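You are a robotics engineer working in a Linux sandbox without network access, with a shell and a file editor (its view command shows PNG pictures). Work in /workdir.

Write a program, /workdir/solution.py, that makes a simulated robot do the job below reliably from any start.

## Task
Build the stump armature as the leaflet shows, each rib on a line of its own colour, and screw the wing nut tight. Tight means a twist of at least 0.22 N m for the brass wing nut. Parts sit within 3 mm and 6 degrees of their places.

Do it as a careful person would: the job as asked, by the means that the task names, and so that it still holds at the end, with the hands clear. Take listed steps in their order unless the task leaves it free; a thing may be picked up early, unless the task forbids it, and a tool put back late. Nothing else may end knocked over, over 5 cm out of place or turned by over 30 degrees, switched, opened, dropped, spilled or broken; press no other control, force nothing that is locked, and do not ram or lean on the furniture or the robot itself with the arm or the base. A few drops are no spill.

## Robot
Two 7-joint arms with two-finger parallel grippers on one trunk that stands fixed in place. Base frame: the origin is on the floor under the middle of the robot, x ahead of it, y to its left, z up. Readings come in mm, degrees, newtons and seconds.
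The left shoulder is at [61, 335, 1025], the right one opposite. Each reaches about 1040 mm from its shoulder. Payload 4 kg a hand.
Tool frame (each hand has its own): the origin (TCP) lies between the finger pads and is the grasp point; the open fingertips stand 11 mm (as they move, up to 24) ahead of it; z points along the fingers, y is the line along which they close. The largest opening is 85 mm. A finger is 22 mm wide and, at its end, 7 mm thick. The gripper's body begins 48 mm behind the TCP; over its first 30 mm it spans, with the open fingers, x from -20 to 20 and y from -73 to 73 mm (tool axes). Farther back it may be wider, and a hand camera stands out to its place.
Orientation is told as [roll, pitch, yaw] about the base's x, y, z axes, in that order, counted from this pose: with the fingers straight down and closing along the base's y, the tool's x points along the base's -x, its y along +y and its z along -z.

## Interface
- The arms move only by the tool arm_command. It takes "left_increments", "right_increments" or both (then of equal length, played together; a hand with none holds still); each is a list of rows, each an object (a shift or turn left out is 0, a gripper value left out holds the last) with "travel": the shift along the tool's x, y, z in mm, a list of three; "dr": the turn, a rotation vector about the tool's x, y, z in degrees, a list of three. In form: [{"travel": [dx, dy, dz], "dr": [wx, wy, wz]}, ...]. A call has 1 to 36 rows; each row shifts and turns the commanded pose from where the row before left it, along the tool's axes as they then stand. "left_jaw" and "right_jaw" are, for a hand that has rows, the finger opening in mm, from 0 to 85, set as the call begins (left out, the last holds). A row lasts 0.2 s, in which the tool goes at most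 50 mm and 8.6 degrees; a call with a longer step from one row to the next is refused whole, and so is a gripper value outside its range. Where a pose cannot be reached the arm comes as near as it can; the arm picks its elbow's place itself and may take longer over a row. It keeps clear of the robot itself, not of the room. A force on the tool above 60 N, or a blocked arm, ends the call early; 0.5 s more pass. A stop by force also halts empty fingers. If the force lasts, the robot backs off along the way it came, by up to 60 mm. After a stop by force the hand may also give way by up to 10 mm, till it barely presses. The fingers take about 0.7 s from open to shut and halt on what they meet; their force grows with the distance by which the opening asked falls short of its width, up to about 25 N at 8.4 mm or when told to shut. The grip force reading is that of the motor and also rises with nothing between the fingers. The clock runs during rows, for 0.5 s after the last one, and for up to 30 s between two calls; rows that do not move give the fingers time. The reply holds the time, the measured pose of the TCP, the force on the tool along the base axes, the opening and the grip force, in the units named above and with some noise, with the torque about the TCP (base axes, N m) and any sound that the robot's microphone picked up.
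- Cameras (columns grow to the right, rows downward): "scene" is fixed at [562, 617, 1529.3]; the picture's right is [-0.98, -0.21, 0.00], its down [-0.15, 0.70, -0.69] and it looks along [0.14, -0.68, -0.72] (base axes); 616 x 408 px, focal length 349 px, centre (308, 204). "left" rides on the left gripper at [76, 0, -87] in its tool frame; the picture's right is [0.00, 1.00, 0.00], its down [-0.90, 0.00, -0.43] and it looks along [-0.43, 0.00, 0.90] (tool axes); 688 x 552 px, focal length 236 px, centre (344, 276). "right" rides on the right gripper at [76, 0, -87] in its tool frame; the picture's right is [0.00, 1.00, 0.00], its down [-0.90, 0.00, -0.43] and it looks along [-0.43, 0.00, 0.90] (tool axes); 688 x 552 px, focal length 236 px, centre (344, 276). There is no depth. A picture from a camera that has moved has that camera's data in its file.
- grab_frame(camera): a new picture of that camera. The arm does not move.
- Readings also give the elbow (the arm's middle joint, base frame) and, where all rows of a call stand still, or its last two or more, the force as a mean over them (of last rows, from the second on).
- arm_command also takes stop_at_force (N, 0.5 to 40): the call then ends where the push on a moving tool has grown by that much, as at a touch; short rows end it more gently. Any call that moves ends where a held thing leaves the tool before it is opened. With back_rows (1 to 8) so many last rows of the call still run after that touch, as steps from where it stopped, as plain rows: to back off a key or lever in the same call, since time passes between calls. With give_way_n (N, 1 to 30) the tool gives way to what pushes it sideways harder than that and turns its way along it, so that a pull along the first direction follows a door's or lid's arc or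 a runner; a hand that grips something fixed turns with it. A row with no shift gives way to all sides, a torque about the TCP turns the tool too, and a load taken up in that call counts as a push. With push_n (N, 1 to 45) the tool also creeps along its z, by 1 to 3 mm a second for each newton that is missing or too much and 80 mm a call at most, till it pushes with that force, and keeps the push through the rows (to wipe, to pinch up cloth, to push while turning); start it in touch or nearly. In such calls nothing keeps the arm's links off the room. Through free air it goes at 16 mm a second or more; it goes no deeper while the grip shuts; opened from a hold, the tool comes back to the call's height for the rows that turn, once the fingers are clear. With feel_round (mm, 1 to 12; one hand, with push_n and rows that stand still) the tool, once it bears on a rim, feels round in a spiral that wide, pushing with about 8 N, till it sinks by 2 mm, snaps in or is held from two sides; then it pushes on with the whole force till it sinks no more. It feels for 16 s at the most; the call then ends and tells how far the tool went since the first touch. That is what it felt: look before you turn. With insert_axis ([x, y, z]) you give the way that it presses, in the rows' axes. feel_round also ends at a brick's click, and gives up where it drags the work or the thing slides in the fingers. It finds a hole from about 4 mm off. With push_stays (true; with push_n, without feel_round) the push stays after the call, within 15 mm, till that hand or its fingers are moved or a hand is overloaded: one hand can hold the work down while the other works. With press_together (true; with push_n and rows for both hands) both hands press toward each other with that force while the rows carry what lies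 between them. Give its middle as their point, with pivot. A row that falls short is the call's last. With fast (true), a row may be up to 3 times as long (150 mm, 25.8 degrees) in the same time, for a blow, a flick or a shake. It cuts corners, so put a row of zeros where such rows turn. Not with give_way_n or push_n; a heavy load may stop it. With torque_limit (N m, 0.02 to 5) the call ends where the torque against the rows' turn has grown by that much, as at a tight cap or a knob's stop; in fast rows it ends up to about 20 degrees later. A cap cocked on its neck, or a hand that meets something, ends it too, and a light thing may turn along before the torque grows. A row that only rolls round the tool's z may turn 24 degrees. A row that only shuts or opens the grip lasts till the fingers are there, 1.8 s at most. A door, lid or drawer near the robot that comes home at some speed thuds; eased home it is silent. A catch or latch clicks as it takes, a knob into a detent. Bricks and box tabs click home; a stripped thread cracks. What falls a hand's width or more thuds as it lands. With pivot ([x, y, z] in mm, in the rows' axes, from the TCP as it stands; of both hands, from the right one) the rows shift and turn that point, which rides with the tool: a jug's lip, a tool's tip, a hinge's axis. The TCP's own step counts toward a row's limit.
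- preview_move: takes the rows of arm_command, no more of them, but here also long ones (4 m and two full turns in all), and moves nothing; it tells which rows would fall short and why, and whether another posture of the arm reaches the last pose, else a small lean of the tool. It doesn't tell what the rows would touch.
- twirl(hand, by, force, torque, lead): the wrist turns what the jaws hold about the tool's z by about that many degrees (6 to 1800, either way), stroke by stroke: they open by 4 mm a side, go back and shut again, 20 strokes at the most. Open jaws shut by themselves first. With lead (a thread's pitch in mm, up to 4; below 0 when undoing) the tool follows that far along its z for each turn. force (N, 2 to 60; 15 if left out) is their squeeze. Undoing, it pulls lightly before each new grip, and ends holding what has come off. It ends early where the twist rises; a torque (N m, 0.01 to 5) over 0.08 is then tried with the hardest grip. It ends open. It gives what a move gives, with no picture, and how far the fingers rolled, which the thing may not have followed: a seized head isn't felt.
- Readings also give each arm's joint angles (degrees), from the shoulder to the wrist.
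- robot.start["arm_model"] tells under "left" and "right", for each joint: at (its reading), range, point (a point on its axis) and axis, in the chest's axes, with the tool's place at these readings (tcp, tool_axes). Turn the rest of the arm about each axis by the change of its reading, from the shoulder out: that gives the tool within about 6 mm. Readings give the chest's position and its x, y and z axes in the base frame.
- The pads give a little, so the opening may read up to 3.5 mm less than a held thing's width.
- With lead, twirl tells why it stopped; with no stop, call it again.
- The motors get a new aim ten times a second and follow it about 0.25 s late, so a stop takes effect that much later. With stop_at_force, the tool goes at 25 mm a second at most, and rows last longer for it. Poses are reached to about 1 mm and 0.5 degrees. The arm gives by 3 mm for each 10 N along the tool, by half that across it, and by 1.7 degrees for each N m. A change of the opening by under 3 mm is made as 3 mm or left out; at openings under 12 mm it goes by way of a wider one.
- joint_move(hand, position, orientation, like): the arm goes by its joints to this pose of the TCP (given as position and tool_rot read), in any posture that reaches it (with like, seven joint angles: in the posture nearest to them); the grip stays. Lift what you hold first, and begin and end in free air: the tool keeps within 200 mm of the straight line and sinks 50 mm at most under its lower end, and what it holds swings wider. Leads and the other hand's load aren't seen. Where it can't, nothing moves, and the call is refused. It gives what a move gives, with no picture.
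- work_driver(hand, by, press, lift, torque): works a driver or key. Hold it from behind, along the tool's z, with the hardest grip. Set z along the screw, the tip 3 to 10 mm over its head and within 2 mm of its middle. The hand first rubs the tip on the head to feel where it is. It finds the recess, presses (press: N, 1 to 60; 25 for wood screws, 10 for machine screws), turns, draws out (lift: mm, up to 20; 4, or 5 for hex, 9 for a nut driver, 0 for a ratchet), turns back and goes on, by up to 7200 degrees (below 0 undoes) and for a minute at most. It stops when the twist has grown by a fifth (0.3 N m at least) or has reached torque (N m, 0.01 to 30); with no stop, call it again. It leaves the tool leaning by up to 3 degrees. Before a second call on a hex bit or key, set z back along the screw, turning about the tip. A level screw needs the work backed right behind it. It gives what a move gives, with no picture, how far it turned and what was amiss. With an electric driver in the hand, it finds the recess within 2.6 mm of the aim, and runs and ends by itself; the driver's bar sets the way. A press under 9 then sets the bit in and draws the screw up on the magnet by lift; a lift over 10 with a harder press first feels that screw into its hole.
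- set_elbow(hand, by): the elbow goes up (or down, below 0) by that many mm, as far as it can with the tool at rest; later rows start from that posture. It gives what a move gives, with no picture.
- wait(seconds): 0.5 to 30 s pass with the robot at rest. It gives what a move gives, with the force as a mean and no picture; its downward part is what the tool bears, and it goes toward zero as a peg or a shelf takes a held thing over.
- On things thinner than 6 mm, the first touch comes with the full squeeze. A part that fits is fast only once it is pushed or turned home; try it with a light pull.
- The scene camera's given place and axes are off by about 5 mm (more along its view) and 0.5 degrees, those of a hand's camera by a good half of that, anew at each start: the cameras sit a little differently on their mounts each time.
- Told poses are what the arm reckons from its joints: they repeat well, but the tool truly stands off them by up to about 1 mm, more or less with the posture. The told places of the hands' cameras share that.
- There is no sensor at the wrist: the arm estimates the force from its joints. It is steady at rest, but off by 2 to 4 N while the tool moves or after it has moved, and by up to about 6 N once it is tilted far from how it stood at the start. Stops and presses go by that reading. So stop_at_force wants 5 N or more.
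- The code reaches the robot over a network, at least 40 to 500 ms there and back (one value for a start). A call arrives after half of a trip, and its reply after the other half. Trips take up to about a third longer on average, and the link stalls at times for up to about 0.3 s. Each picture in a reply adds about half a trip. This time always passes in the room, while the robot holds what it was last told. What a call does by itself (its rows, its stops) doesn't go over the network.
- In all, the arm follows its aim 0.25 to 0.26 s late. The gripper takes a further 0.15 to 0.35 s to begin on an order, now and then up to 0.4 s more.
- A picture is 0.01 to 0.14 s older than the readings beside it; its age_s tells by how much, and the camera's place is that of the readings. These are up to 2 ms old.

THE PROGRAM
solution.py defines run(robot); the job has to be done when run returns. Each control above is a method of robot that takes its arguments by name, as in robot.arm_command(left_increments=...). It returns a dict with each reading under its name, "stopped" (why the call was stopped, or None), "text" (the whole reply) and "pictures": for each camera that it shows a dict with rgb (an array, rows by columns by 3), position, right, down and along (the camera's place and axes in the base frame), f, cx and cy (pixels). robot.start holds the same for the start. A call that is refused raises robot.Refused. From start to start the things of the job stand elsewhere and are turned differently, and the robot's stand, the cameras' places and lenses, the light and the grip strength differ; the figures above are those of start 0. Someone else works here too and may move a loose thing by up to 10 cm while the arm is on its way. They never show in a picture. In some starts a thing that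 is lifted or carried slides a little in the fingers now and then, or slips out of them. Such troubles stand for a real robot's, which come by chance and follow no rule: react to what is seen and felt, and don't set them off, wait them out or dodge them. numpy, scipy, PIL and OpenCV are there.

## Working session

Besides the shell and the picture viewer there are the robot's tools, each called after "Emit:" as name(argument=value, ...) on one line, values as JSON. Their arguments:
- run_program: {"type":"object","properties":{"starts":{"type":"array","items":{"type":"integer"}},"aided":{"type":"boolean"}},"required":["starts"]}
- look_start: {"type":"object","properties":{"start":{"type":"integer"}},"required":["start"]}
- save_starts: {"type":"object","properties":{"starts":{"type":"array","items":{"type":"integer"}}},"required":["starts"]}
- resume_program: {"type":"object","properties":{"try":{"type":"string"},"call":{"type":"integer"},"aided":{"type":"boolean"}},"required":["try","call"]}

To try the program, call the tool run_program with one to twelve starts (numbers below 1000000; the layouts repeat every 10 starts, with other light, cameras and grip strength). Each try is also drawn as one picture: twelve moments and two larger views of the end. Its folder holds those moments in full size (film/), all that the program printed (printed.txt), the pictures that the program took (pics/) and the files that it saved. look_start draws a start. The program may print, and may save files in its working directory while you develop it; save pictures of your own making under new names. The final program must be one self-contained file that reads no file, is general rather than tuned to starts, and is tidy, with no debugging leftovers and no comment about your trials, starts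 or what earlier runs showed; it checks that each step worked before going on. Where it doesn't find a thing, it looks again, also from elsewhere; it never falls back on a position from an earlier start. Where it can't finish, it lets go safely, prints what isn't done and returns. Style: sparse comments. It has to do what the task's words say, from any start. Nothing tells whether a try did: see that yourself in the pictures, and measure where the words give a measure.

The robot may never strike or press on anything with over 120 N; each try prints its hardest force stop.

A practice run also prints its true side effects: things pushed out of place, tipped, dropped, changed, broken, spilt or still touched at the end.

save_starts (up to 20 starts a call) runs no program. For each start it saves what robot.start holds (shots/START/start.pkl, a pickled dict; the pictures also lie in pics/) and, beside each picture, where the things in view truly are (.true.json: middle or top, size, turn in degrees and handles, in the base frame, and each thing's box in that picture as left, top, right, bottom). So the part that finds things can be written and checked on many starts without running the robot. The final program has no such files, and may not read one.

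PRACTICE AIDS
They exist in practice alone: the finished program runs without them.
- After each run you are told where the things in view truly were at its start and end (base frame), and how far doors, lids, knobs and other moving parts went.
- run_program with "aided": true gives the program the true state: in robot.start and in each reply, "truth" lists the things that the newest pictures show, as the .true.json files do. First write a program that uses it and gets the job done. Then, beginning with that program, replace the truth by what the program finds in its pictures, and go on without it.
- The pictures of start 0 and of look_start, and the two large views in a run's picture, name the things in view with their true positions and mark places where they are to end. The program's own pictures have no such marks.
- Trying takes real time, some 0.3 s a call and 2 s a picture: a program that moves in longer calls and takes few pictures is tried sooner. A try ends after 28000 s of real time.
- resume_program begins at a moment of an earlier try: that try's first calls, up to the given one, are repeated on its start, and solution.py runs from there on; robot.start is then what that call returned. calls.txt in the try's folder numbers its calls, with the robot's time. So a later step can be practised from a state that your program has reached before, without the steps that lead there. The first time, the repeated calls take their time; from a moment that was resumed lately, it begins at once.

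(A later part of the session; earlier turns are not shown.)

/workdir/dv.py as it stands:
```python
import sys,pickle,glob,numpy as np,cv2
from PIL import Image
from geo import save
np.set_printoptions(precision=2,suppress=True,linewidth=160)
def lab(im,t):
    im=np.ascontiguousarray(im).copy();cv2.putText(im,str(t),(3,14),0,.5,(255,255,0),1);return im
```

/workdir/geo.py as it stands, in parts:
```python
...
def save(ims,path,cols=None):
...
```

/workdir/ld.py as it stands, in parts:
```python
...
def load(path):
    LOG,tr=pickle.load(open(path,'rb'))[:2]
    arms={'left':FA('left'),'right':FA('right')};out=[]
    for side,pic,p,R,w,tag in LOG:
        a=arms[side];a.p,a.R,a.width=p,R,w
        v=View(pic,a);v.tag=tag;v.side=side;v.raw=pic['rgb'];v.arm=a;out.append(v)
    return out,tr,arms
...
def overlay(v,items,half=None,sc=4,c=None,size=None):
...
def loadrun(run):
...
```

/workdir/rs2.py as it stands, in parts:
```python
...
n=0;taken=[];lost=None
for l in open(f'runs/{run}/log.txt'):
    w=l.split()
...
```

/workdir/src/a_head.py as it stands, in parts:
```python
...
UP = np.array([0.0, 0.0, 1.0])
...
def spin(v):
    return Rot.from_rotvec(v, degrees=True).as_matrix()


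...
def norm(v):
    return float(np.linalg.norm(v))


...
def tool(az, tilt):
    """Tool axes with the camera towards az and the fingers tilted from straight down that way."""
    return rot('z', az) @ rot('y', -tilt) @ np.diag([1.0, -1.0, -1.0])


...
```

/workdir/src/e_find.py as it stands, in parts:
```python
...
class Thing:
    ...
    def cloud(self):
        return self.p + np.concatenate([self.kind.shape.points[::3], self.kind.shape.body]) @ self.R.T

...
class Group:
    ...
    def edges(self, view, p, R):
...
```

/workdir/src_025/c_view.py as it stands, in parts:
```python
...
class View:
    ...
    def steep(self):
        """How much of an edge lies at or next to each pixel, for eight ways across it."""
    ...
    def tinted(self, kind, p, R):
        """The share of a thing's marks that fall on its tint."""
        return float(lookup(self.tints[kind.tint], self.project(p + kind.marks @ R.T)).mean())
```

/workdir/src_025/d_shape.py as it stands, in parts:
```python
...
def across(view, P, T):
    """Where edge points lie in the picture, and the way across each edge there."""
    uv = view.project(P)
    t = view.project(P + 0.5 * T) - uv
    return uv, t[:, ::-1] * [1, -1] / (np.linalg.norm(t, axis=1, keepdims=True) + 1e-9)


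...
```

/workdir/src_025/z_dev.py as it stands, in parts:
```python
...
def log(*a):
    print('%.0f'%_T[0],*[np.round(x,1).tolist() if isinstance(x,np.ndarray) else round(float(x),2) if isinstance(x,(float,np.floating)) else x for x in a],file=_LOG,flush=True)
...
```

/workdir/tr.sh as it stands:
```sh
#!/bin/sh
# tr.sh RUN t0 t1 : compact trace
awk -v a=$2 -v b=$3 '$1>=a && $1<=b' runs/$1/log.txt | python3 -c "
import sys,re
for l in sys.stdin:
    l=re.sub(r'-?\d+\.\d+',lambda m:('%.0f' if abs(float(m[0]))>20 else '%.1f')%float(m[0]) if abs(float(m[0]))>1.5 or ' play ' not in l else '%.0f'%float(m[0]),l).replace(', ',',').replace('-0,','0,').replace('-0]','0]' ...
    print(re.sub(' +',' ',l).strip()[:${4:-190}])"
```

Emit:
run_program(starts=[70,72,74,79,75,77], aided=true)

```text
start 70: the program ran to its end; ended at 1315 s after 469 calls; force stops 0; side effects: none; picture: runs/026_start70/film.png
truly, at the start (base frame, mm): armature base middle [673.0, -114.0, 834.0], turned -81.0 degrees; large slotted disc middle [610.0, 103.0, 752.0], turned -88.0 degrees; spacer tube middle [706.0, 210.0, 750.0], turned -76.0 degrees; small slotted disc middle [607.0, 262.0, 752.0], turned -55.0 degrees; spacer tube middle [719.0, 265.0, 750.0], turned -106.0 degrees; small slotted disc middle [780.0, 89.0, 752.0], turned -32.0 degrees; spacer tube middle [667.0, 358.0, 750.0], turned -82.0 degrees; red root rib middle [754.0, -302.0, 811.0], turned -1.0 degrees; blue branch rib middle [749.0, -440.0, 811.0], turned -1.0 degrees; red root rib middle [753.0, -348.0, 811.0], turned -1.0 degrees; blue branch rib middle [749.0, -486.0, 811.0], turned -1.0 degrees; red root rib middle [753.0, -394.0, 811.0], turned -1.0 degrees; blue branch rib middle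 [748.0, -532.0, 811.0], turned -1.0 degrees; branch stub middle [601.0, -273.0, 762.0], turned -105.0 degrees; branch stub middle [608.0, -363.0, 762.0], turned -89.0 degrees; branch stub middle [608.0, -412.0, 762.0], turned -96.0 degrees
truly, at the end (base frame, mm): armature base middle [673.0, -113.0, 834.0], turned -81.0 degrees; large slotted disc middle [673.0, -114.0, 796.0], turned -141.0 degrees; small slotted disc middle [673.0, -114.0, 884.0], turned -141.0 degrees; small slotted disc middle [673.0, -114.0, 840.0], turned -81.0 degrees; red root rib middle [614.0, -91.0, 829.0], turned 159.0 degrees; blue branch rib middle [592.0, -517.0, 744.0], turned -158.0 degrees; red root rib middle [722.0, -74.0, 829.0], turned 39.0 degrees; blue branch rib middle [664.0, -54.0, 829.0], turned 99.0 degrees; red root rib middle [683.0, -176.0, 829.0], turned -81.0 degrees; blue branch rib middle [626.0, -152.0, 829.0], turned -141.0 degrees; branch stub middle [601.0, -273.0, 762.0], turned -105.0 degrees; branch stub middle [580.0, -375.0, 762.0], turned -104.0 degrees; branch stub middle [592.0, -413.0, 762.0], turned -100.0 degrees; crown ring middle [835.0, 236.0, 754.0], turned -95.0 degrees; brass wing nut middle [547.0, -370.0, 751.0], turned -17.0 degrees; rib rack middle [688.0, -487.0, 751.0], turned -70.0 degrees
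Trying again: the spacer slipped out.
Trying again: the spacer slipped out.
Trying again: the small disc slipped out.
Trying again: the red rib slipped out.
Trying again: the red rib slipped out.
Trying again: the rack is not where it was.
Trying again: the blue rib slipped out.
Trying again: the blue rib slipped out.
Trying again: the arm met something on its way.
Trying again: the arm met something on its way.
Trying again: the arm met something on its way.
Trying again: the arm met something on its way.
Trying again: the arm met something on its way.
Trying again: the arm met something on its way.
Trying again: the arm met something on its way.
Trying again: the arm met something on its way.
Trying again: the arm met something on its way.
Stopped: a step kept going wrong. Not built in: 1 x cap, 1 x wing nut, 3 x stub, 1 x blue rib.

start 72: the program ran to its end; ended at 1264 s after 525 calls; force stops 0; side effects: none; picture: runs/026_start72/film.png
truly, at the start (base frame, mm): armature base middle [683.0, -105.0, 834.0], turned -93.0 degrees; large slotted disc middle [606.0, 95.0, 752.0], turned -86.0 degrees; spacer tube middle [836.0, 81.0, 750.0], turned -96.0 degrees; small slotted disc middle [637.0, 278.0, 752.0], turned -60.0 degrees; spacer tube middle [728.0, 255.0, 750.0], turned -90.0 degrees; small slotted disc middle [731.0, 96.0, 752.0], turned -90.0 degrees; spacer tube middle [746.0, 346.0, 750.0], turned -79.0 degrees; red root rib middle [741.0, -272.0, 811.0], turned -1.0 degrees; blue branch rib middle [735.0, -410.0, 811.0], turned -1.0 degrees; red root rib middle [740.0, -318.0, 811.0], turned -1.0 degrees; blue branch rib middle [734.0, -456.0, 811.0], turned -1.0 degrees; red root rib middle [739.0, -364.0, 811.0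], turned -1.0 degrees; blue branch rib middle [732.0, -502.0, 811.0], turned -1.0 degrees; branch stub middle [634.0, -250.0, 762.0], turned -84.0 degrees; branch stub middle [560.0, -315.0, 762.0], turned -69.0 degrees; branch stub middle [563.0, -430.0, 762.0], turned -107.0 degrees
truly, at the end (base frame, mm): armature base middle [771.0, 90.0, 834.0], turned 135.0 degrees; large slotted disc middle [771.0, 90.0, 796.0], turned 140.0 degrees; small slotted disc middle [771.0, 90.0, 884.0], turned 130.0 degrees; small slotted disc middle [771.0, 90.0, 840.0], turned 134.0 degrees; red root rib middle [841.0, 119.0, 829.0], turned 20.0 degrees; blue branch rib middle [735.0, -410.0, 811.0], turned -1.0 degrees; red root rib middle [699.0, 246.0, 744.0], turned 23.0 degrees; blue branch rib middle [734.0, -456.0, 811.0], turned -1.0 degrees; red root rib middle [828.0, 60.0, 829.0], turned 80.0 degrees; blue branch rib middle [732.0, -502.0, 811.0], turned -1.0 degrees; branch stub middle [634.0, -250.0, 762.0], turned -84.0 degrees; branch stub middle [560.0, -315.0, 762.0], turned -69.0 degrees; branch stub middle [563.0, -430.0, 762.0], turned -107.0 degrees; crown ring middle [808.0, 247.0, 754.0], turned -80.0 degrees; brass wing nut middle [634.0, -501.0, 751.0], turned -18.0 degrees; rib rack middle [735.0, -387.0, 751.0], turned -91.0 degrees
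Trying again: the base was not seen clearly.
Trying again: the spacer slipped out.
Trying again: the red rib was not gripped.
Trying again: a rib did not go into its slots.
Trying again: the red rib is not in its place.
Trying again: the red rib had to be moved into the open.
Trying again: the red rib was not gripped.
Trying again: a rib did not go into its slots.
Trying again: the red rib is not in its place.
Stopped: a red rib is out of reach. Not built in: 1 x cap, 1 x wing nut, 3 x stub, 2 x red rib, 3 x blue rib.

start 74: the program ran to its end; ended at 1487 s after 640 calls; force stops 0; side effects: none; picture: runs/026_start74/film.png
truly, at the start (base frame, mm): armature base middle [693.0, -113.0, 834.0], turned -86.0 degrees; large slotted disc middle [575.0, 90.0, 752.0], turned -76.0 degrees; spacer tube middle [745.0, 188.0, 750.0], turned -119.0 degrees; small slotted disc middle [634.0, 242.0, 752.0], turned -47.0 degrees; spacer tube middle [777.0, 265.0, 750.0], turned -82.0 degrees; small slotted disc middle [767.0, 86.0, 752.0], turned -73.0 degrees; spacer tube middle [657.0, 341.0, 750.0], turned -92.0 degrees; red root rib middle [769.0, -278.0, 811.0], turned -7.0 degrees; blue branch rib middle [750.0, -415.0, 811.0], turned -7.0 degrees; red root rib middle [764.0, -324.0, 811.0], turned -7.0 degrees; blue branch rib middle [744.0, -460.0, 811.0], turned -7.0 degrees; red root rib middle [758.0, -369.0, 811.0], turned -7.0 degrees; blue branch rib middle [739.0, -506.0, 811.0], turned -7.0 degrees; branch stub middle [572.0, -281.0, 762.0], turned -123.0 degrees; branch stub middle [520.0, -260.0, 762.0], turned -101.0 degrees; branch stub middle [654.0, -394.0, 762.0], turned -109.0 degrees
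truly, at the end (base frame, mm): armature base middle [693.0, -113.0, 834.0], turned -86.0 degrees; large slotted disc middle [693.0, -113.0, 796.0], turned -87.0 degrees; small slotted disc middle [693.0, -113.0, 884.0], turned -89.0 degrees; small slotted disc middle [693.0, -113.0, 840.0], turned -148.0 degrees; red root rib middle [637.0, -84.0, 829.0], turned 153.0 degrees; blue branch rib middle [690.0, -53.0, 829.0], turned 93.0 degrees; red root rib middle [747.0, -79.0, 829.0], turned 33.0 degrees; blue branch rib middle [642.0, -145.0, 829.0], turned -147.0 degrees; red root rib middle [695.0, -176.0, 829.0], turned -87.0 degrees; blue branch rib middle [746.0, -140.0, 829.0], turned -25.0 degrees; branch stub middle [689.0, -16.0, 843.0], turned -8.0 degrees; branch stub middle [611.0, -165.0, 843.0], turned 164.0 degrees; branch stub middle [780.0, -156.0, 843.0], turned 13.0 degrees; crown ring middle [693.0, -113.0, 903.0], turned -120.0 degrees; brass wing nut middle [693.0, -113.0, 929.0], turned 129.0 degrees; rib rack middle [752.0, -395.0, 751.0], turned -97.0 degrees
Trying again: the red rib slipped out.
Trying again: the red rib slipped out.
Trying again: the rack is not where it was.
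Trying again: the wing nut slipped out.
Trying again: the wing nut was not gripped.
Trying again: the wing nut was not gripped.
Trying again: the wing nut was not gripped.
Trying again: the wing nut was not gripped.
Trying again: the wing nut had to be moved into the open.

start 79: the program ran to its end; ended at 1924 s after 694 calls; force stops 0; side effects: none; picture: runs/026_start79/film.png
truly, at the start (base frame, mm): armature base middle [646.0, -99.0, 834.0], turned -85.0 degrees; large slotted disc middle [623.0, 102.0, 752.0], turned -93.0 degrees; spacer tube middle [731.0, 199.0, 750.0], turned -71.0 degrees; small slotted disc middle [601.0, 272.0, 752.0], turned -108.0 degrees; spacer tube middle [745.0, 247.0, 750.0], turned -76.0 degrees; small slotted disc middle [771.0, 106.0, 752.0], turned -65.0 degrees; spacer tube middle [750.0, 294.0, 750.0], turned -93.0 degrees; red root rib middle [760.0, -298.0, 811.0], turned 1.0 degrees; blue branch rib middle [759.0, -436.0, 811.0], turned 1.0 degrees; red root rib middle [761.0, -344.0, 811.0], turned 1.0 degrees; blue branch rib middle [759.0, -482.0, 811.0], turned 1.0 degrees; red root rib middle [761.0, -390.0, 811.0], turned 1.0 degrees; blue branch rib middle [760.0, -528.0, 811.0], turned 1.0 degrees; branch stub middle [540.0, -263.0, 762.0], turned -86.0 degrees; branch stub middle [639.0, -318.0, 762.0], turned -90.0 degrees; branch stub middle [631.0, -427.0, 762.0], turned -89.0 degrees
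truly, at the end (base frame, mm): armature base middle [646.0, -99.0, 834.0], turned -85.0 degrees; large slotted disc middle [647.0, -99.0, 796.0], turned -144.0 degrees; small slotted disc middle [647.0, -100.0, 884.0], turned 155.0 degrees; small slotted disc middle [647.0, -100.0, 840.0], turned -84.0 degrees; red root rib middle [589.0, -73.0, 829.0], turned 156.0 degrees; blue branch rib middle [641.0, -40.0, 829.0], turned 95.0 degrees; red root rib middle [799.0, 51.0, 744.0], turned -66.0 degrees; blue branch rib middle [598.0, -135.0, 829.0], turned -142.0 degrees; red root rib middle [653.0, -162.0, 829.0], turned -84.0 degrees; blue branch rib middle [701.0, -124.0, 829.0], turned -24.0 degrees; branch stub middle [638.0, -3.0, 843.0], turned -121.0 degrees; branch stub middle [569.0, -157.0, 843.0], turned 150.0 degrees; branch stub middle [735.0, -140.0, 843.0], turned -45.0 degrees; crown ring middle [646.0, -99.0, 903.0], turned -141.0 degrees; brass wing nut middle [646.0, -99.0, 929.0], turned 138.0 degrees; vent pin middle [651.0, 545.0, 779.0], turned -90.0 degrees
Trying again: the red rib slipped out.
Trying again: the wing nut slipped out.
Trying again: the stub slipped out.
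Trying again: the stub was not gripped.
Trying again: the stub was not gripped.
Trying again: the stub was not gripped.
Trying again: the stub was not gripped.

start 75: the program ran to its end; ended at 801 s after 335 calls; force stops 0; side effects: ar rib0 on the floor; picture: runs/026_start75/film.png
truly, at the start (base frame, mm): armature base middle [647.0, -116.0, 834.0], turned -90.0 degrees; large slotted disc middle [577.0, 93.0, 752.0], turned -77.0 degrees; spacer tube middle [842.0, 120.0, 750.0], turned -103.0 degrees; small slotted disc middle [625.0, 244.0, 752.0], turned -65.0 degrees; spacer tube middle [732.0, 201.0, 750.0], turned -104.0 degrees; small slotted disc middle [750.0, 72.0, 752.0], turned -59.0 degrees; spacer tube middle [736.0, 317.0, 750.0], turned -84.0 degrees; red root rib middle [734.0, -302.0, 811.0], turned -1.0 degrees; blue branch rib middle [728.0, -440.0, 811.0], turned -1.0 degrees; red root rib middle [733.0, -348.0, 811.0], turned -1.0 degrees; blue branch rib middle [727.0, -486.0, 811.0], turned -1.0 degrees; red root rib middle [732.0, -394.0, 811.0], turned -1.0 degrees; blue branch rib middle [726.0, -532.0, 811.0], turned -1.0 degrees; branch stub middle [556.0, -296.0, 762.0], turned -76.0 degrees; branch stub middle [635.0, -316.0, 762.0], turned -79.0 degrees; branch stub middle [535.0, -385.0, 762.0], turned -125.0 degrees
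truly, at the end (base frame, mm): armature base middle [647.0, -116.0, 834.0], turned -90.0 degrees; large slotted disc middle [647.0, -116.0, 796.0], turned -149.0 degrees; small slotted disc middle [647.0, -116.0, 884.0], turned -149.0 degrees; small slotted disc middle [647.0, -116.0, 840.0], turned -89.0 degrees; red root rib middle [532.0, -108.0, 4.0], turned 151.0 degrees; blue branch rib middle [633.0, -298.0, 757.0], turned -30.0 degrees; red root rib middle [701.0, -84.0, 829.0], turned 31.0 degrees; blue branch rib middle [646.0, -56.0, 829.0], turned 91.0 degrees; red root rib middle [647.0, -179.0, 829.0], turned -90.0 degrees; blue branch rib middle [595.0, -147.0, 829.0], turned -150.0 degrees; branch stub middle [556.0, -296.0, 762.0], turned -76.0 degrees; branch stub middle [606.0, -340.0, 749.0], turned -67.0 degrees; branch stub middle [535.0, -385.0, 762.0], turned -125.0 degrees; crown ring middle [834.0, 267.0, 754.0], turned -62.0 degrees; brass wing nut middle [624.0, -445.0, 751.0], turned -14.0 degrees; vent pin middle [651.0, 545.0, 779.0], turned -90.0 degrees
Trying again: the large disc slipped out.
Trying again: the small disc slipped out.
Trying again: the rack is not where it was.
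Trying again: the blue rib slipped out.
Trying again: the blue rib slipped out.
Stopped: a blue rib is out of reach. Not built in: 1 x cap, 1 x wing nut, 3 x stub, 1 x blue rib.

start 77: the program ran to its end; ended at 1175 s after 379 calls; force stops 0; side effects: none; picture: runs/026_start77/film.png
truly, at the start (base frame, mm): armature base middle [661.0, -98.0, 834.0], turned -90.0 degrees; large slotted disc middle [618.0, 97.0, 752.0], turned -92.0 degrees; spacer tube middle [717.0, 202.0, 750.0], turned -108.0 degrees; small slotted disc middle [628.0, 275.0, 752.0], turned -71.0 degrees; spacer tube middle [723.0, 263.0, 750.0], turned -87.0 degrees; small slotted disc middle [804.0, 101.0, 752.0], turned -63.0 degrees; spacer tube middle [745.0, 336.0, 750.0], turned -103.0 degrees; red root rib middle [748.0, -303.0, 811.0], turned -4.0 degrees; blue branch rib middle [735.0, -440.0, 811.0], turned -4.0 degrees; red root rib middle [744.0, -349.0, 811.0], turned -4.0 degrees; blue branch rib middle [732.0, -486.0, 811.0], turned -4.0 degrees; red root rib middle [741.0, -395.0, 811.0], turned -4.0 degrees; blue branch rib middle [728.0, -532.0, 811.0], turned -4.0 degrees; branch stub middle [520.0, -269.0, 762.0], turned -118.0 degrees; branch stub middle [692.0, -238.0, 762.0], turned -92.0 degrees; branch stub middle [565.0, -383.0, 762.0], turned -91.0 degrees
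truly, at the end (base frame, mm): armature base middle [661.0, -98.0, 834.0], turned -90.0 degrees; large slotted disc middle [661.0, -98.0, 796.0], turned -150.0 degrees; small slotted disc middle [661.0, -97.0, 884.0], turned -151.0 degrees; small slotted disc middle [661.0, -98.0, 840.0], turned -91.0 degrees; red root rib middle [839.0, -281.0, 744.0], turned -168.0 degrees; blue branch rib middle [735.0, -441.0, 811.0], turned -4.0 degrees; red root rib middle [606.0, -66.0, 829.0], turned 150.0 degrees; blue branch rib middle [732.0, -487.0, 811.0], turned -4.0 degrees; red root rib middle [716.0, -66.0, 829.0], turned 30.0 degrees; blue branch rib middle [729.0, -533.0, 811.0], turned -4.0 degrees; branch stub middle [520.0, -269.0, 762.0], turned -118.0 degrees; branch stub middle [692.0, -238.0, 762.0], turned -92.0 degrees; branch stub middle [565.0, -383.0, 762.0], turned -91.0 degrees; crown ring middle [824.0, 230.0, 754.0], turned -88.0 degrees; brass wing nut middle [563.0, -340.0, 751.0], turned -10.0 degrees; vent pin middle [651.0, 545.0, 779.0], turned -90.0 degrees
Trying again: the spacer slipped out.
Trying again: the red rib slipped out.
Trying again: the red rib slipped out.
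Stopped: a fallen red rib could not be stood up. Not built in: 1 x cap, 1 x wing nut, 3 x stub, 1 x red rib, 3 x blue rib.
```

```bash
cd /workdir; grep -E 'STEP|deck|placed red|AGAIN|DROP|square|HUNTED|fetch|^[0-9]+ base|stand up|unhook|drag' runs/026_start72/log.txt | sed 's/\.[0-9]*\([],)]\)/\1/g' | cut -c1-130 | awk 'NR<=6 || /STEP 8/{f=1} NR<=6{print;f=0;next} f' | head -70
```

```text
17 STEP 0
28 AGAIN the base was not seen clearly
39 base [735, -83, 764] 26.78 0.99 [2, 3, -2, 0, 0, -0]
39 STEP 1
63 base [736, -83, 763] 26.77 0.99 [0, -1, -1, -0, -0, 0]
63 STEP 2
327 STEP 8
338 fetch red rib [701, -271, 746] -1.42 16.76
379 deck 0.79 in [23, 1, 0]
394 placed red rib [0, 0, 0] [-0, 0, 0] 0.84
394 square -0.12 1.27
394 STEP 9
394 fetch red rib [700, -317, 746] -1.29 19.47
428 deck 7.71 in [37, -0, 7]
437 placed red rib [20, -0, 0] [0, -0, 0] 0.94
437 square 0.49 0.37
445 AGAIN the red rib was not gripped
452 HUNTED red rib [809, -46, 829] 0.0 truth [(810, -45, 829)]
452 fetch red rib [698, -363, 746] -1.81 22.24
510 deck 0.59 in [50, -4, -0]
519 deck 1.13 in [48, -1, 0]
527 deck 0.17 in [45, -2, 0]
535 deck 1.34 in [42, -1, 1]
537 AGAIN a rib did not go into its slots
553 fetch red rib [699, -364, 746] -1.08 -27.63
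582 deck 43.74 in [82, 14, 44]
594 placed red rib [0, 1, 0] [-0, -0, 0] 0.28
600 placed red rib [1, 0, 0] [-0, 0, -0] 0.25
603 placed red rib [1, 1, 0] [-0, -0, 0] 0.43
603 AGAIN the red rib is not in its place
609 HUNTED red rib [796, 29, 829] 5.0 truth [(798, 30, 829)]
609 fetch red rib [791, -9, 763] 74.77 960.33
643 stand up red rib [796, 29, 829] 5.0 cost 7.14 [787, 16, 892] [0, 0, -0] [-0, -0, -0] to [536, -564, 740] 6.03 0.0
663 unhook [21, 12, 0] 12.0 8.33
678 AGAIN the red rib had to be moved into the open
678 fetch red rib [536, -564, 740] 6.03 -12.9
723 deck 37.66 in [85, -36, 38]
733 placed red rib [6, -0, 0] [0, 0, -0] 0.44
738 placed red rib [14, -0, 0] [0, 0, -0] 0.57
738 square 0.7 -0.64
748 AGAIN the red rib was not gripped
793 HUNTED red rib [795, 45, 835] 27.85 truth [(796, 47, 835)]
802 stand up red rib [795, 45, 835] 27.85 cost 5.88 [772, 44, 892] [0, 0, -0] [0, -1, 0] to [536, -199, 740] -0.73 0.0
820 unhook [0, 0, 0] 0.0 0.0
849 fetch red rib [536, -199, 740] -0.73 -32.53
899 deck 1.25 in [51, -25, 0]
907 deck 1.47 in [50, -20, 0]
915 deck 0.6 in [50, -20, 0]
923 deck 1.06 in [50, -21, 0]
924 AGAIN a rib did not go into its slots
943 fetch red rib [537, -201, 740] -0.79 -31.26
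980 deck 50.48 in [40, -41, 44]
1003 AGAIN the red rib is not in its place
1252 HUNTED red rib [697, 245, 743] 90.04 truth [(699, 246, 744)]
1252 fetch red rib [774, -64, 764] 28.51 1126.96
1252 drag red rib [809, -46, 829] [-58, -15, 0] [789, -53, 897] [0, 0, -0] 109.06
    self.fetch(arm, kind, self.rib_grasps)
  File "solution.py", line 1745, in fetch
    _fetch(self,arm,kind,grasps)
  File "solution.py", line 1147, in fetch
    self.drag(arm, next(t for t in self.loose if t.kind is kind and norm(t.middle - thing.middle) < 9))
  File "solution.py", line 1343, in drag
```

View /workdir/runs/026_start72/film.png

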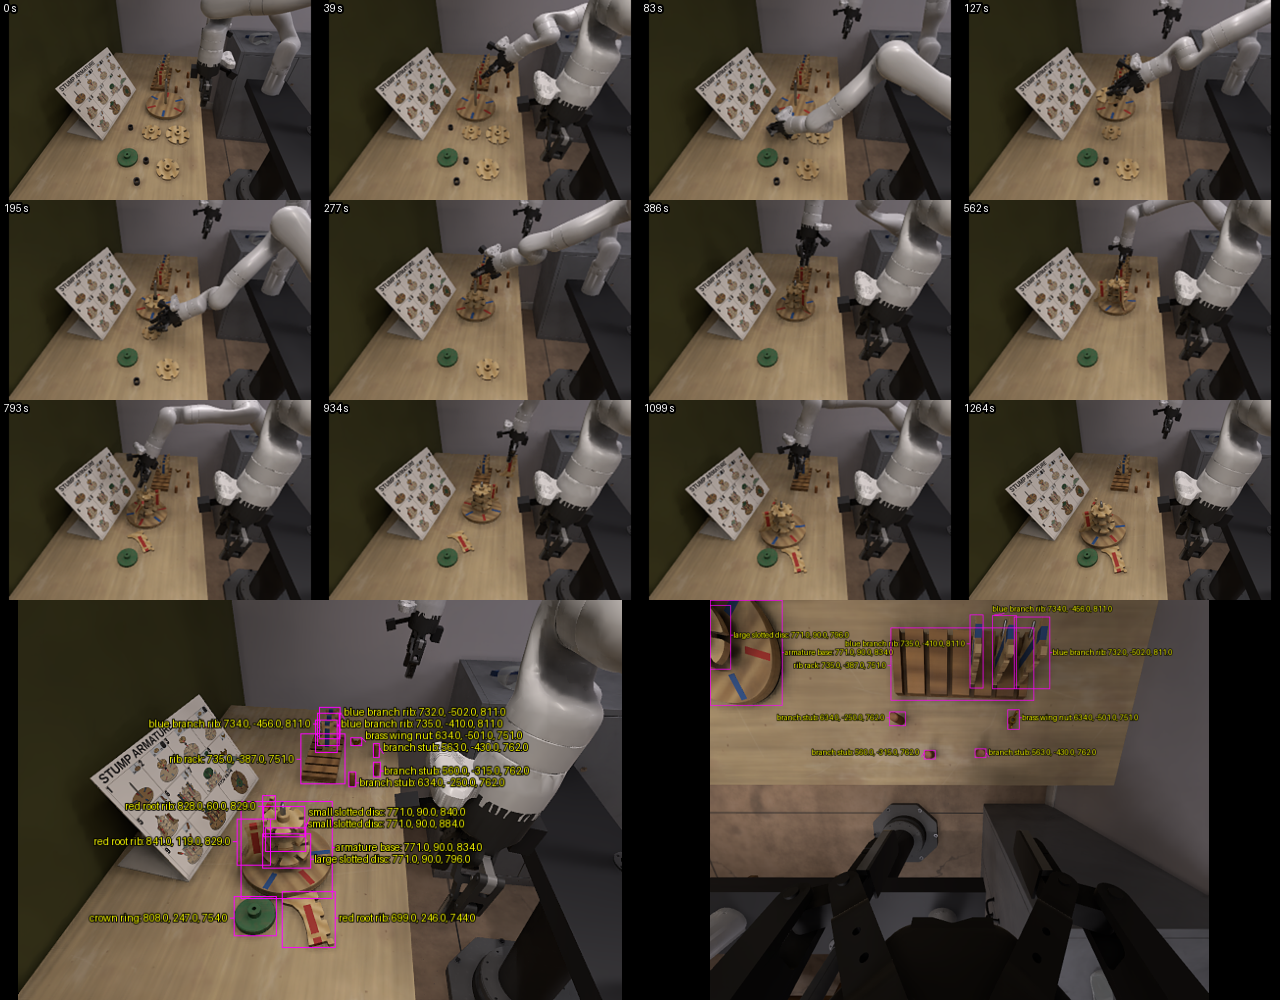

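```bash
cd /workdir; ls runs/026_start72; for r in $(ls runs | grep -E '^0(1[5-9]|2)'); do [ -f runs/$r/log.txt ] && echo $r $(grep -E '^[0-9]+ base' runs/$r/log.txt | head -1 | cut -d']' -f1 | cut -d'[' -f2) $(grep -E 'not seen clearly|not where it was' runs/$r/log.txt | cut -d' ' -f1,4,5 | head -4 | tr '\n' ';') ; done | awk '{print}' | cut -c1-120; ./tr.sh 026_start72 394 446 130 | cut -c1-130
```

```text
calls.txt
film
film.png
fits0.jpg
fits1.jpg
fits2.jpg
fits3.jpg
log.txt
pics
printed.txt
solution.py
states.pkl
truths.pkl
views.pkl
015_start0
016_start0
017_start20 670.5, -114.4, 764.1
017_start21 655.3, -107.3, 764.4
017_start22 682.5, -104.9, 764.1
017_start23 635.6, -102.1, 763.6
017_start24 692.0, -111.3, 764.3
017_start25 645.6, -118.2, 764.2
017_start26 635.9, -108.0, 764.8
017_start27 660.2, -96.5, 765.3
018_start20 670.4, -114.3, 764.0
018_start27 660.1, -96.4, 765.5
019_start30 674.3, -116.5, 763.7
019_start33 635.1, -104.6, 764.4
020_start41 657.8, -108.6, 764.1
020_start44 691.3, -113.9, 764.0 207 large disc;1089 stub is;
020_start45 645.2, -115.0, 764.2 1142 stub is;1374 stub is;1559 stub is;1684 stub is;
020_start46 635.8, -107.7, 764.1
021_start41
022_start50 672.1, -112.8, 764.0
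022_start51 655.3, -107.4, 763.6
022_start52 684.1, -106.0, 764.4
022_start53 637.3, -102.9, 764.0
022_start54 691.8, -112.6, 764.1
022_start55 704.8, -152.3, 763.2 28 base was;
022_start56 635.6, -108.0, 764.5
022_start57 662.2, -97.8, 764.0
022_start58 692.4, -126.5, 764.7
022_start59 644.7, -100.2, 764.0 193 spacer is;
023_start60 670.6, -113.0, 763.6 609 blue rib;
023_start62 684.0, -106.8, 764.3
023_start63 635.8, -101.7, 763.8 186 spacer is;491 spacer is;
023_start64 693.1, -113.2, 762.6
023_start65 647.6, -117.1, 764.3 403 red rib;
023_start67 660.7, -97.9, 763.9
023_start68 693.0, -125.7, 764.4
023_start69 647.1, -99.3, 764.8 458 red rib;
024_start62
025_start70 673.0, -114.1, 764.8 360 red rib;
025_start71 653.6, -108.0, 764.0 1717 stub is;
025_start72 682.5, -106.1, 764.6 613 red rib;907 blue rib;1427 stub is;
025_start73 636.7, -101.3, 764.0 1439 stub is;
025_start74 694.8, -113.7, 764.3
025_start76 636.3, -108.1, 763.9 229 spacer is;552 rack is;
025_start78 691.4, -127.6, 764.2
025_start79 647.9, -96.8, 763.8 502 rack is;813 blue rib;
026_start70 673.0, -114.0, 764.5 772 rack is;
026_start72 735.3, -83.9, 764.3 28 base was;
026_start74 694.8, -113.7, 764.3 568 rack is;
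026_start75 646.8, -116.3, 764.0 512 rack is;
026_start77 660.5, -99.4, 763.9
026_start79 647.9, -96.8, 763.8
394 r play [683,-102,985] err 0 0 F [-1,1,1] T -0 w 70 [19,34,-2,76,1,45,0]
394 sight [736,-83,764] [-0.6,-0.7,-0.1] 0.1 0.8
394 placed red rib [0.4,0.5,0.0] [-0.1,0.0,0.6] 0.8
394 square -0.1 1.3
394 STEP 9
394 fetch red rib [700,-318,746] -1.3 19.5
397 r play [734,-319,975] err [0,-1,0] 0 F [0,0,1] T -0 w 50 [3,45,4,53,-3,70,-1]
400 r play [734,-319,916] err 0 0 F [-1,1,1] T -0 w 50 [3,47,4,60,-3,61,-1] {'stop_at_force': 12}
400 spot red rib [700,-318,746] -1.3 0.7 0.9
402 r play [738,-319,887] err 0 0 F [-1,0,2] T -0 w 22 [3,49,4,61,-3,58,0]
403 r play [738,-319,857] err 0 0 F [-1,-1,2.2] T -0 w 22 [3,51,4,63,-3,54,0] {'stop_at_force': 8}
405 r play [738,-319,857] err 0 0 F [-1,0,2.2] T -0 w 8.8 [3,51,4,63,-3,54,0]
415 r play [824,-36,921] err [0,0,1] 0 F [-1,-1.6,0] T -0 w 8.8 [20,60,1,37,-3,56,9]
415 sight [738,-84,764] [1.9,-0.7,0.1] 12.0 0.4
418 r play [822,-37,917] err [-1,0,2.3] [2.7,-7.4,0] F [-1,0,-1] T -0 w 8.8 [21,74,16,4,-18,83,8]
422 r play [821,-37,867] err [1,0,19.4] [0,-1,0] F [-1,0,2.1] T -0 w 8.8 [23,71,20,16,-21,74,11] {'stop_at_force': 6} STOP 18 F ch
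423 r play [819,-39,882] err [1,1,2.8] [2.5,-5.6,0] F [0,-1,2.8] T -0 w 8.8 [21,76,22,2,-24,83,8]
424 r play [819,-39,882] err [1,0,2.8] [2.0,-5.6,0] F [0,1,3.1] T -0 w 8.8 [21,76,22,2,-24,83,8]
425 r play [819,-39,882] err [1,0,2.8] [1.9,-5.7,0] F [1.6,0,3.4] T -0 w 8.8 [21,76,22,4,-23,83,8]
428 r play [788,-56,882] err [3.0,2.8,2.8] [1,-1,0] F [3.1,1.8,2.8] T -0 w 8.8 [25,63,20,36,-22,66,16] {'stop_at_force': 7} STOP 8
428 deck 7.7 in [37,-0.7,7.0]
430 r play [792,-52,886] err [1,-1,0] 0 F [-1,0,-1] T -0 w 8.8 [25,63,20,34,-22,66,16]
431 r play [793,-52,866] err [1,0,19.3] 0 F [-1,0,1] T -0 w 8.8 [25,63,20,34,-22,66,16] {'stop_at_force': 6} STOP 6 F changed by a
434 r play [793,-52,885] err [-1,0,-1] 0 F [-1,1,0] T -0 w 22 [25,63,20,35,-22,66,16]
434 r play [793,-52,935] err [-2,-1,-1] 0 F [0,0,-1] T -0 w 22 [24,62,20,28,-21,74,14]
437 r play [682,-103,985] err [-1,0,0] 0 F [0,1,0] T -0 w 70 [33,35,23,77,-20,46,14]
437 sight [736,-83,764] [0.3,0.2,0.1] -0.5 0.8
437 placed red rib [20,-0.5,0.0] [0.4,-0.4,0.7] 0.9
437 square 0.5 0.4
440 r play [807,-45,920] err [-1,0,19.6] [1.9,-5.6,0] F [0,-1,0] T -0 w 22 [21,72,24,2,-26,88,8]
441 r play [807,-45,905] err [0,1,20] [1.9,-5.6,0] F [-1,-1,1] T -0 w 22 [22,70,24,10,-25,83,10]
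443 r play [807,-45,875] err [3.4,2.1,20] [1.9,-5.6,0] F [-1,-1,1] T -0 w 22 [23,70,23,17,-24,77,12] {'stop_at_force': 8}
444 r play [807,-45,875] err [3.4,1.6,19.9] [1.9,-5.6,0] F [-1,-1,1] T -0 w 22 [23,70,23,17,-24,77,12]
445 r play [807,-45,925] err [-1,-1,19.3] [1.9,-5.7,0] F [-1,0,1] T -0 w 22 [21,72,24,2,-25,88,8]
445 AGAIN the red rib was not gripped
```

```bash
cd /workdir; python3 - <<'E'
import pickle,numpy as np
for r in ('026_start79','026_start75'):
    TR=pickle.load(open(f'runs/{r}/truths.pkl','rb'))[1:];M=pickle.load(open(f'runs/{r}/views.pkl','rb'));seen=[]
    for T,m in zip(TR,M):
        for t in T:
            if 'red' in t['name'] and all(np.linalg.norm(np.array(t['centre'])-s)>4 for s in seen):
                seen.append(np.array(t['centre']));print(r,round(m[6]),t['centre'])
E
for r in 79 75; do grep -E 'STEP|deck|placed red|placed blue|AGAIN|DROP|HUNTED|stand up|unhook|drag' runs/026_start$r/log.txt | sed -n '/STEP 8/,/STEP 15/p' | sed 's/\.[0-9]*\([],)]\)/\1/g' | cut -c1-140; done
```

```text
026_start79 19 [760.0, -298.0, 811.0]
026_start79 19 [761.0, -344.0, 811.0]
026_start79 19 [761.0, -390.0, 811.0]
026_start79 360 [826.0, -208.0, 744.0]
026_start79 469 [595.0, -541.0, 744.0]
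026_start79 539 [576.0, -341.0, 805.0]
026_start79 557 [557.0, -55.0, 876.0]
026_start79 585 [590.0, -72.0, 829.0]
026_start79 604 [735.0, -37.0, 864.0]
026_start79 621 [818.0, 30.0, 764.0]
026_start79 639 [656.0, -197.0, 875.0]
026_start79 665 [653.0, -162.0, 829.0]
026_start79 689 [799.0, 51.0, 744.0]
026_start75 17 [734.0, -302.0, 811.0]
026_start75 17 [733.0, -348.0, 811.0]
026_start75 17 [732.0, -394.0, 811.0]
026_start75 397 [555.0, -65.0, 859.0]
026_start75 421 [532.0, -108.0, 4.0]
026_start75 446 [733.0, -65.0, 875.0]
026_start75 465 [701.0, -84.0, 829.0]
026_start75 481 [647.0, -216.0, 875.0]
026_start75 506 [647.0, -178.0, 829.0]
320 STEP 8
356 DROP red rib 14 [709, -109, 809]
357 AGAIN the red rib slipped out
399 HUNTED red rib [827, -205, 745] 89.9 truth [(826, -208, 744)]
407 stand up red rib [827, -205, 745] 89.9 cost 68.38 [838, -226, 763] [0, -0, -1] [-0, 0, -0] to [607, -615, 744] 158.66 90.0
433 unhook [0, 0, 0] 0.0 0.0
469 stand up red rib [595, -540, 744] 90.0 cost 6.09 [622, -515, 762] [-0, -0, -1] [-0, -0, 0] to [537, -349, 740] 14.0 0.0
495 unhook [0, 0, 0] 0.0 0.0
569 deck 0.58 in [25, 0, -0]
585 placed red rib [-0, -0, 0] [-0, 0, 0] 0.84
585 STEP 9
613 deck 20.08 in [39, 0, 20]
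621 placed red rib [-0, 0, 0] [-0, 0, 1] 0.69
621 STEP 10
651 deck 0.57 in [25, -0, -0]
665 placed red rib [0, 0, 0] [-0, -0, -0] 0.8
665 STEP 11
703 deck 0.73 in [24, -0, 0]
711 placed blue rib [-0, -0, 0] [-0, -0, 0] 0.73
711 STEP 12
744 deck 0.6 in [25, 0, -0]
760 placed blue rib [0, -0, 0] [-0, 0, 1] 0.8
760 STEP 13
793 deck 0.61 in [23, -1, 0]
801 placed blue rib [-0, 0, 0] [0, 0, 0] 0.79
801 STEP 14
852 STEP 15
364 STEP 8
405 deck 25.26 in [43, 0, 25]
421 placed red rib [0, -0, 0] [0, -0, 0] 0.32
424 placed red rib [0, 1, 0] [-0, -0, 1] 0.41
428 placed red rib [-2, 0, 0] [0, -0, 1] 0.56
428 STEP 9
458 deck 0.3 in [24, 0, -0]
465 placed red rib [0, 0, 0] [0, -0, 1] 0.95
465 STEP 10
492 deck 0.57 in [24, -0, -0]
506 placed red rib [0, 0, 0] [-0, -0, -0] 0.86
506 DROP fake rack shift [-24, 55, 0]
506 STEP 11
512 AGAIN the rack is not where it was
532 DROP blue rib 11 [688, -187, 809]
534 AGAIN the blue rib slipped out
571 HUNTED blue rib [632, -298, 757] 83.08 truth [(633, -297, 757)]
607 deck 0.8 in [24, 0, 0]
615 placed blue rib [0, 0, 0] [0, -0, 0] 0.8
615 STEP 12
635 DROP blue rib 14 [614, -204, 810]
637 AGAIN the blue rib slipped out
686 HUNTED blue rib [534, -220, 744] 89.95 truth [(535, -220, 744)]
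693 stand up blue rib [534, -220, 744] 89.95 cost 12.29 [515, -189, 763] [0, -0, -1] [0, -0, 0] to [541, -545, 740] -23.97 0.0
710 unhook [0, 0, 0] 0.0 0.0
774 deck 0.54 in [24, 0, 0]
790 placed blue rib [0, -0, 0] [-0, 0, 0] 0.76
790 STEP 13
790 drag blue rib [632, -298, 757] [52, -30, 0] [622, -303, 787] [0, 0, -1] 109.0
    self.drag(arm, next(t for t in self.loose if t.kind is kind))
  File "solution.py", line 1343, in drag
```

```bash
cd /workdir; cat > t43.py <<'E'
"""held ribs: views with truth"""
from ld import *
import os
KN={k.name:k for k in list(globals().values()) if isinstance(k,Kind)}
def cases(runs):
    for run in runs:
        if not os.path.exists(f'runs/{run}/truths.pkl'): continue
        TR=pickle.load(open(f'runs/{run}/truths.pkl','rb'))[1:];M=pickle.load(open(f'runs/{run}/views.pkl','rb'));L=loadrun(run);last=-99
        for i,(T,m) in enumerate(zip(TR,M)):
            if m[0]=='right' and 7<m[3]<10.5 and m[6]-last>45:
                c=[t for t in T if ' rib' in t['name'] and norm(np.array(t['centre'])-m[1])<95]
                if not c: continue
                last=m[6];t=min(c,key=lambda t:abs((np.array(t['centre'])-m[1])@m[2][:,1]));kind=KN[t['name'].split()[0]+' rib']
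                R=m[2]@tool(0,12).T;was=Thing(kind,m[1]-R@[38,0,111],R)
                yield run,i,L,was,R.T@(np.array(t['centre'])-was.p)-[39 if kind is RED_RIB else 36,0,65.5],t
if __name__=='__main__':
    ims=[]
    for run,i,L,was,d,t in cases([r for r in sorted(os.listdir('runs')) if r[:3] in ('023','025','026')]):
        if norm(d)>2.5:
            print(run,i,was.kind.name,np.round(d,1),t['size'])
            if norm(d)>9 and len(ims)<7: ims.append(overlay(L[i],[(was.kind.shape,was.p,was.R)],half=130,size=450,c=was.p+was.R@[50,0,70]))
        elif not ims: ims.append(overlay(L[i],[(was.kind.shape,was.p,was.R)],half=130,size=450,c=was.p+was.R@[50,0,70]))
    ims+=[ims[0]*0]*(8-len(ims))
    Image.fromarray(np.vstack([np.hstack(ims[:4]),np.hstack(ims[4:])])).save('v/a.jpg',quality=90)
E
python3 t43.py
```

```text
023_start60 34 red rib [ 0.6 -0.1 -2.8] [78.0, 9.0, 131.0]
023_start60 40 red rib [ 2.5  1.7 -0.5] [78.0, 9.0, 131.0]
023_start65 60 red rib [-2.7 -0.1 -0.2] [78.0, 9.0, 131.0]
023_start67 59 blue rib [-2.2  0.6 -1.7] [72.0, 9.0, 131.0]
025_start70 34 red rib [  6.1  -0.7 -13.8] [78.0, 9.0, 131.0]
025_start70 47 red rib [  4.8   1.8 -29.5] [78.0, 9.0, 131.0]
025_start70 51 red rib [ 3.2  0.8 -6.8] [78.0, 9.0, 131.0]
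025_start70 78 blue rib [2.3 0.  1.2] [72.0, 9.0, 131.0]
025_start71 59 red rib [ 3.1 -0.1 -0. ] [78.0, 9.0, 131.0]
025_start71 69 red rib [ 3.1  1.6 -0.5] [78.0, 9.0, 131.0]
025_start71 79 blue rib [ 3.1 -1.2  1.3] [72.0, 9.0, 131.0]
025_start71 112 blue rib [ 3.9  0.7 -0.7] [72.0, 9.0, 131.0]
025_start72 44 red rib [  3.9   0.4 -14.9] [78.0, 9.0, 131.0]
025_start72 80 blue rib [  8.1   0.6 -13. ] [72.0, 9.0, 131.0]
025_start72 97 blue rib [  5.7   1.7 -18.1] [72.0, 9.0, 131.0]
025_start73 56 blue rib [-3.5 -0.6 -0.8] [72.0, 9.0, 131.0]
025_start73 62 blue rib [-1.7 -2.4  0.1] [72.0, 9.0, 131.0]
025_start76 62 blue rib [5.2 0.2 0.2] [72.0, 9.0, 131.0]
025_start79 35 red rib [-2.9  1.3 -0.4] [78.0, 9.0, 131.0]
025_start79 48 red rib [-1.1 -2.2 -4.5] [78.0, 9.0, 131.0]
025_start79 69 blue rib [  5.1   0.5 -21. ] [72.0, 9.0, 131.0]
025_start79 78 blue rib [-2.1  0.2 -6.9] [72.0, 9.0, 131.0]
025_start79 96 blue rib [-1.2 -3.   0.4] [72.0, 9.0, 131.0]
026_start70 69 red rib [ 2.6  1.2 -0.3] [78.0, 9.0, 131.0]
026_start72 45 red rib [ 2.7  0.5 -6.3] [78.0, 9.0, 131.0]
026_start72 66 red rib [  3.6  -0.2 -11.8] [78.0, 9.0, 131.0]
026_start72 83 red rib [ 7.2 -0.7 -0.2] [78.0, 9.0, 131.0]
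026_start74 59 blue rib [ 3.   1.  -0.1] [72.0, 9.0, 131.0]
026_start75 42 red rib [  5.1   0.  -16.5] [78.0, 9.0, 131.0]
026_start77 59 red rib [-0.5  2.6 -0.5] [78.0, 9.0, 131.0]
026_start79 49 red rib [  2.3  -2.2 -11.7] [78.0, 9.0, 131.0]
026_start79 55 blue rib [-4.1  0.3 -0.8] [72.0, 9.0, 131.0]
026_start79 61 blue rib [-1.4 -2.9  0.7] [72.0, 9.0, 131.0]
```

View /workdir/v/a.jpg

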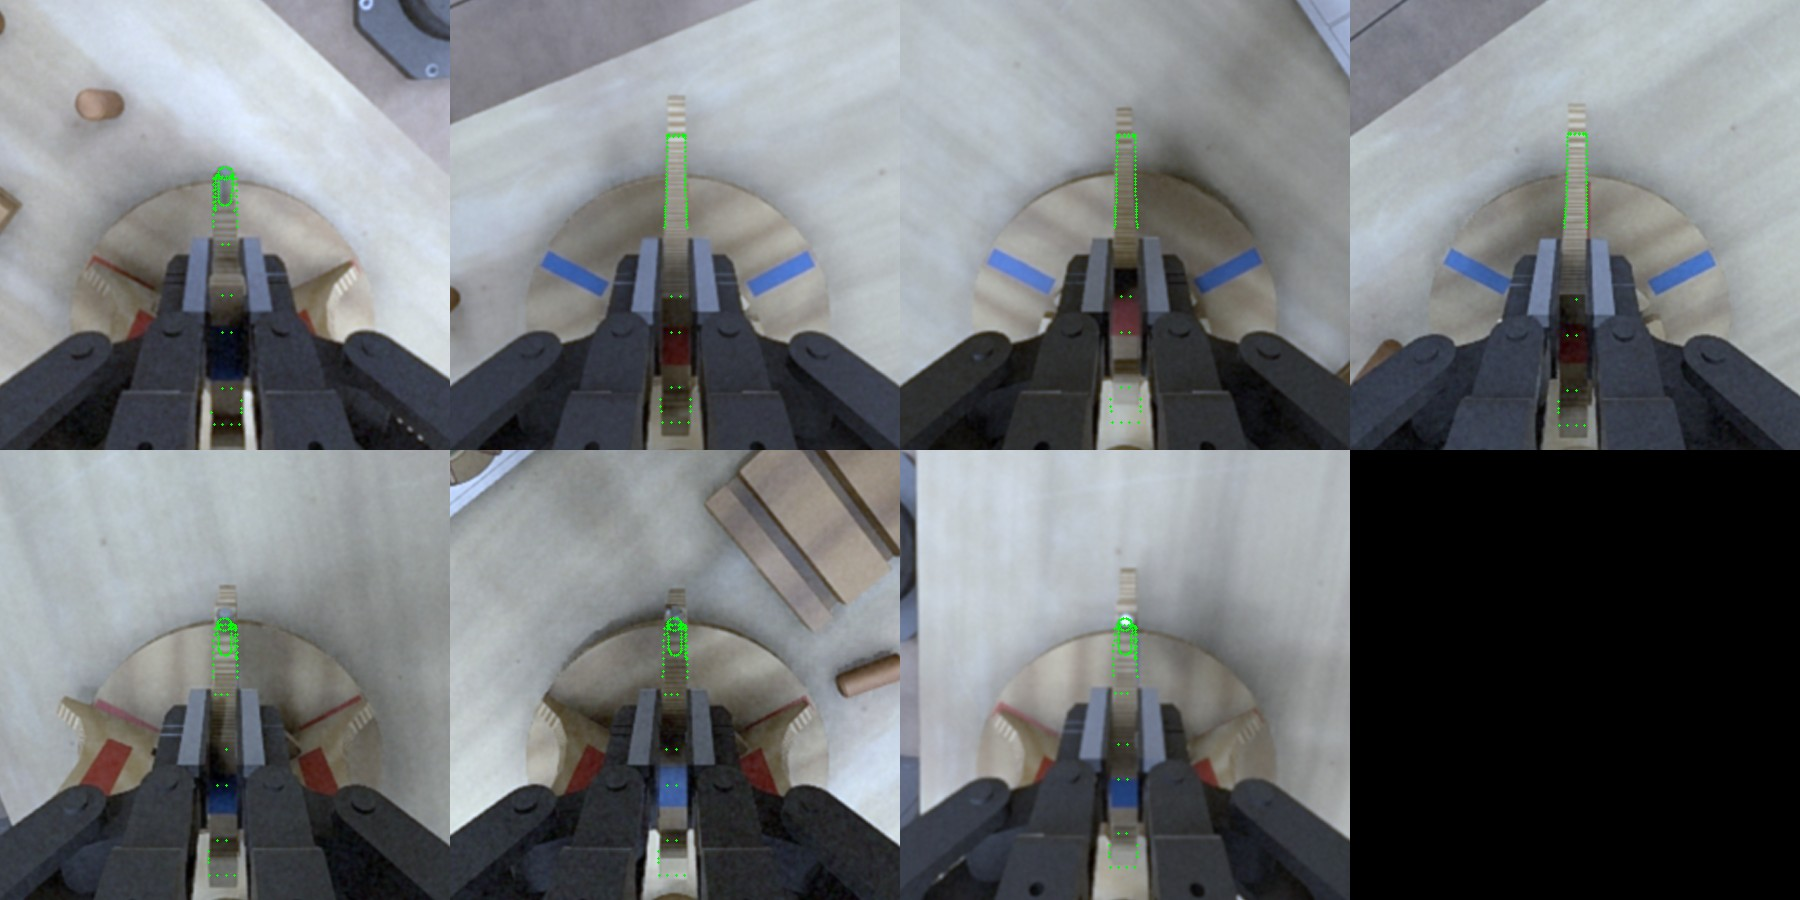

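```bash
cd /workdir; cat > t44.py <<'E'
from t43 import *
import re
def swung(was,drop,tilt,dx=0):
    piv=was.p+was.R@[40,0,100];Q=spin(-tilt*was.R[:,1])
    return Thing(was.kind,piv+Q@(was.p-piv-drop*UP+dx*was.R[:,0]),Q@was.R)
def score(v,t):
    P,T=t.kind.shape.edges(v,t.p,t.R);cross=abs(T[:,1])>.9
    uv,n=across(v,t.p+P@t.R.T,T@t.R.T)
    k=np.round(np.arctan2(n[:,1],n[:,0])*8/np.pi).astype(int)%8;u=np.round(uv).astype(int)
    s=v.steep[k,u[:,1],u[:,0]]
    return s,cross,uv
ims=[]
for run,i,L,was,d,t in cases([r for r in sorted(os.listdir('runs')) if r[:3] in ('025','026')]):
    if d[2]>-4 and np.random.rand()>.12: continue
    v=L[i];deck=[float(l.split()[2]) for l in open(f'runs/{run}/log.txt') if ' deck ' in l and v.t<float(l.split()[0])<v.t+16][:1]
    res=[]
    for drop in range(0,36,3):
        for tilt in np.arange(-3,19,1.5):
            c=swung(was,drop,tilt);s,cross,uv=score(v,c)
            res.append((np.sum((s-.3)*np.where(cross,3,1))+20*v.tinted(c.kind,c.p,c.R),drop,tilt,c))
    sc,drop,tilt,c=max(res,key=lambda r:r[0])
    mid=was.R.T@(c.p+c.R@[39 if c.kind is RED_RIB else 36,0,65.5]-was.p)-[39 if c.kind is RED_RIB else 36,0,65.5]
    print(run,i,c.kind.name[:3],'true',np.round(d[::2]),'deck',deck,'| drop',drop,'tilt',tilt,'mid',np.round(mid[::2]),'low %.0f'%(was.p[2]-c.cloud[:,2].min()),'%.0f'%sc)
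    if d[2]<-4: ims.append(overlay(v,[(c.kind.shape,c.p,c.R)],half=130,size=450,c=was.p+was.R@[50,0,70])[:,150:300])
Image.fromarray(np.hstack(ims[:12])).save('v/a.jpg',quality=90)
E
python3 t44.py
```

```text
025_start70 34 red true [  6. -14.] deck [21.57] | drop 3 tilt 4.5 mid [ 3. -3.] low 6 48
025_start70 43 red true [2. 1.] deck [0.76] | drop 0 tilt -1.5 mid [-1.  0.] low 1 46
025_start70 47 red true [  5. -29.] deck [33.06] | drop 30 tilt -3.0 mid [ -3. -30.] low 32 64
025_start70 51 red true [ 3. -7.] deck [8.7] | drop 30 tilt 0.0 mid [  0. -30.] low 30 40
025_start72 44 red true [  4. -15.] deck [20.91] | drop 3 tilt 1.5 mid [ 1. -3.] low 4 50
025_start72 80 blu true [  8. -13.] deck [20.29] | drop 3 tilt 12.0 mid [ 8. -3.] low 9 35
025_start72 97 blu true [  6. -18.] deck [23.8] | drop 3 tilt 10.5 mid [ 7. -3.] low 9 34
025_start79 48 red true [-1. -5.] deck [6.07] | drop 24 tilt -1.5 mid [ -1. -24.] low 25 45
025_start79 69 blu true [  5. -21.] deck [29.58] | drop 3 tilt 18.0 mid [12. -2.] low 10 27
025_start79 78 blu true [-2. -7.] deck [10.72] | drop 0 tilt 3.0 mid [ 2. -0.] low 2 39
026_start72 45 red true [ 3. -6.] deck [7.71] | drop 0 tilt -1.5 mid [-1.  0.] low -0 49
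026_start72 66 red true [  4. -12.] deck [37.66] | drop 0 tilt 1.5 mid [ 1. -0.] low 0 35
026_start75 42 red true [  5. -16.] deck [25.26] | drop 0 tilt 4.5 mid [3. 0.] low 3 54
026_start75 62 blu true [-1. -0.] deck [0.8] | drop 0 tilt 1.5 mid [ 1. -0.] low 1 21
026_start79 49 red true [  2. -12.] deck [20.08] | drop 0 tilt -3.0 mid [-2.  0.] low 1 30
```

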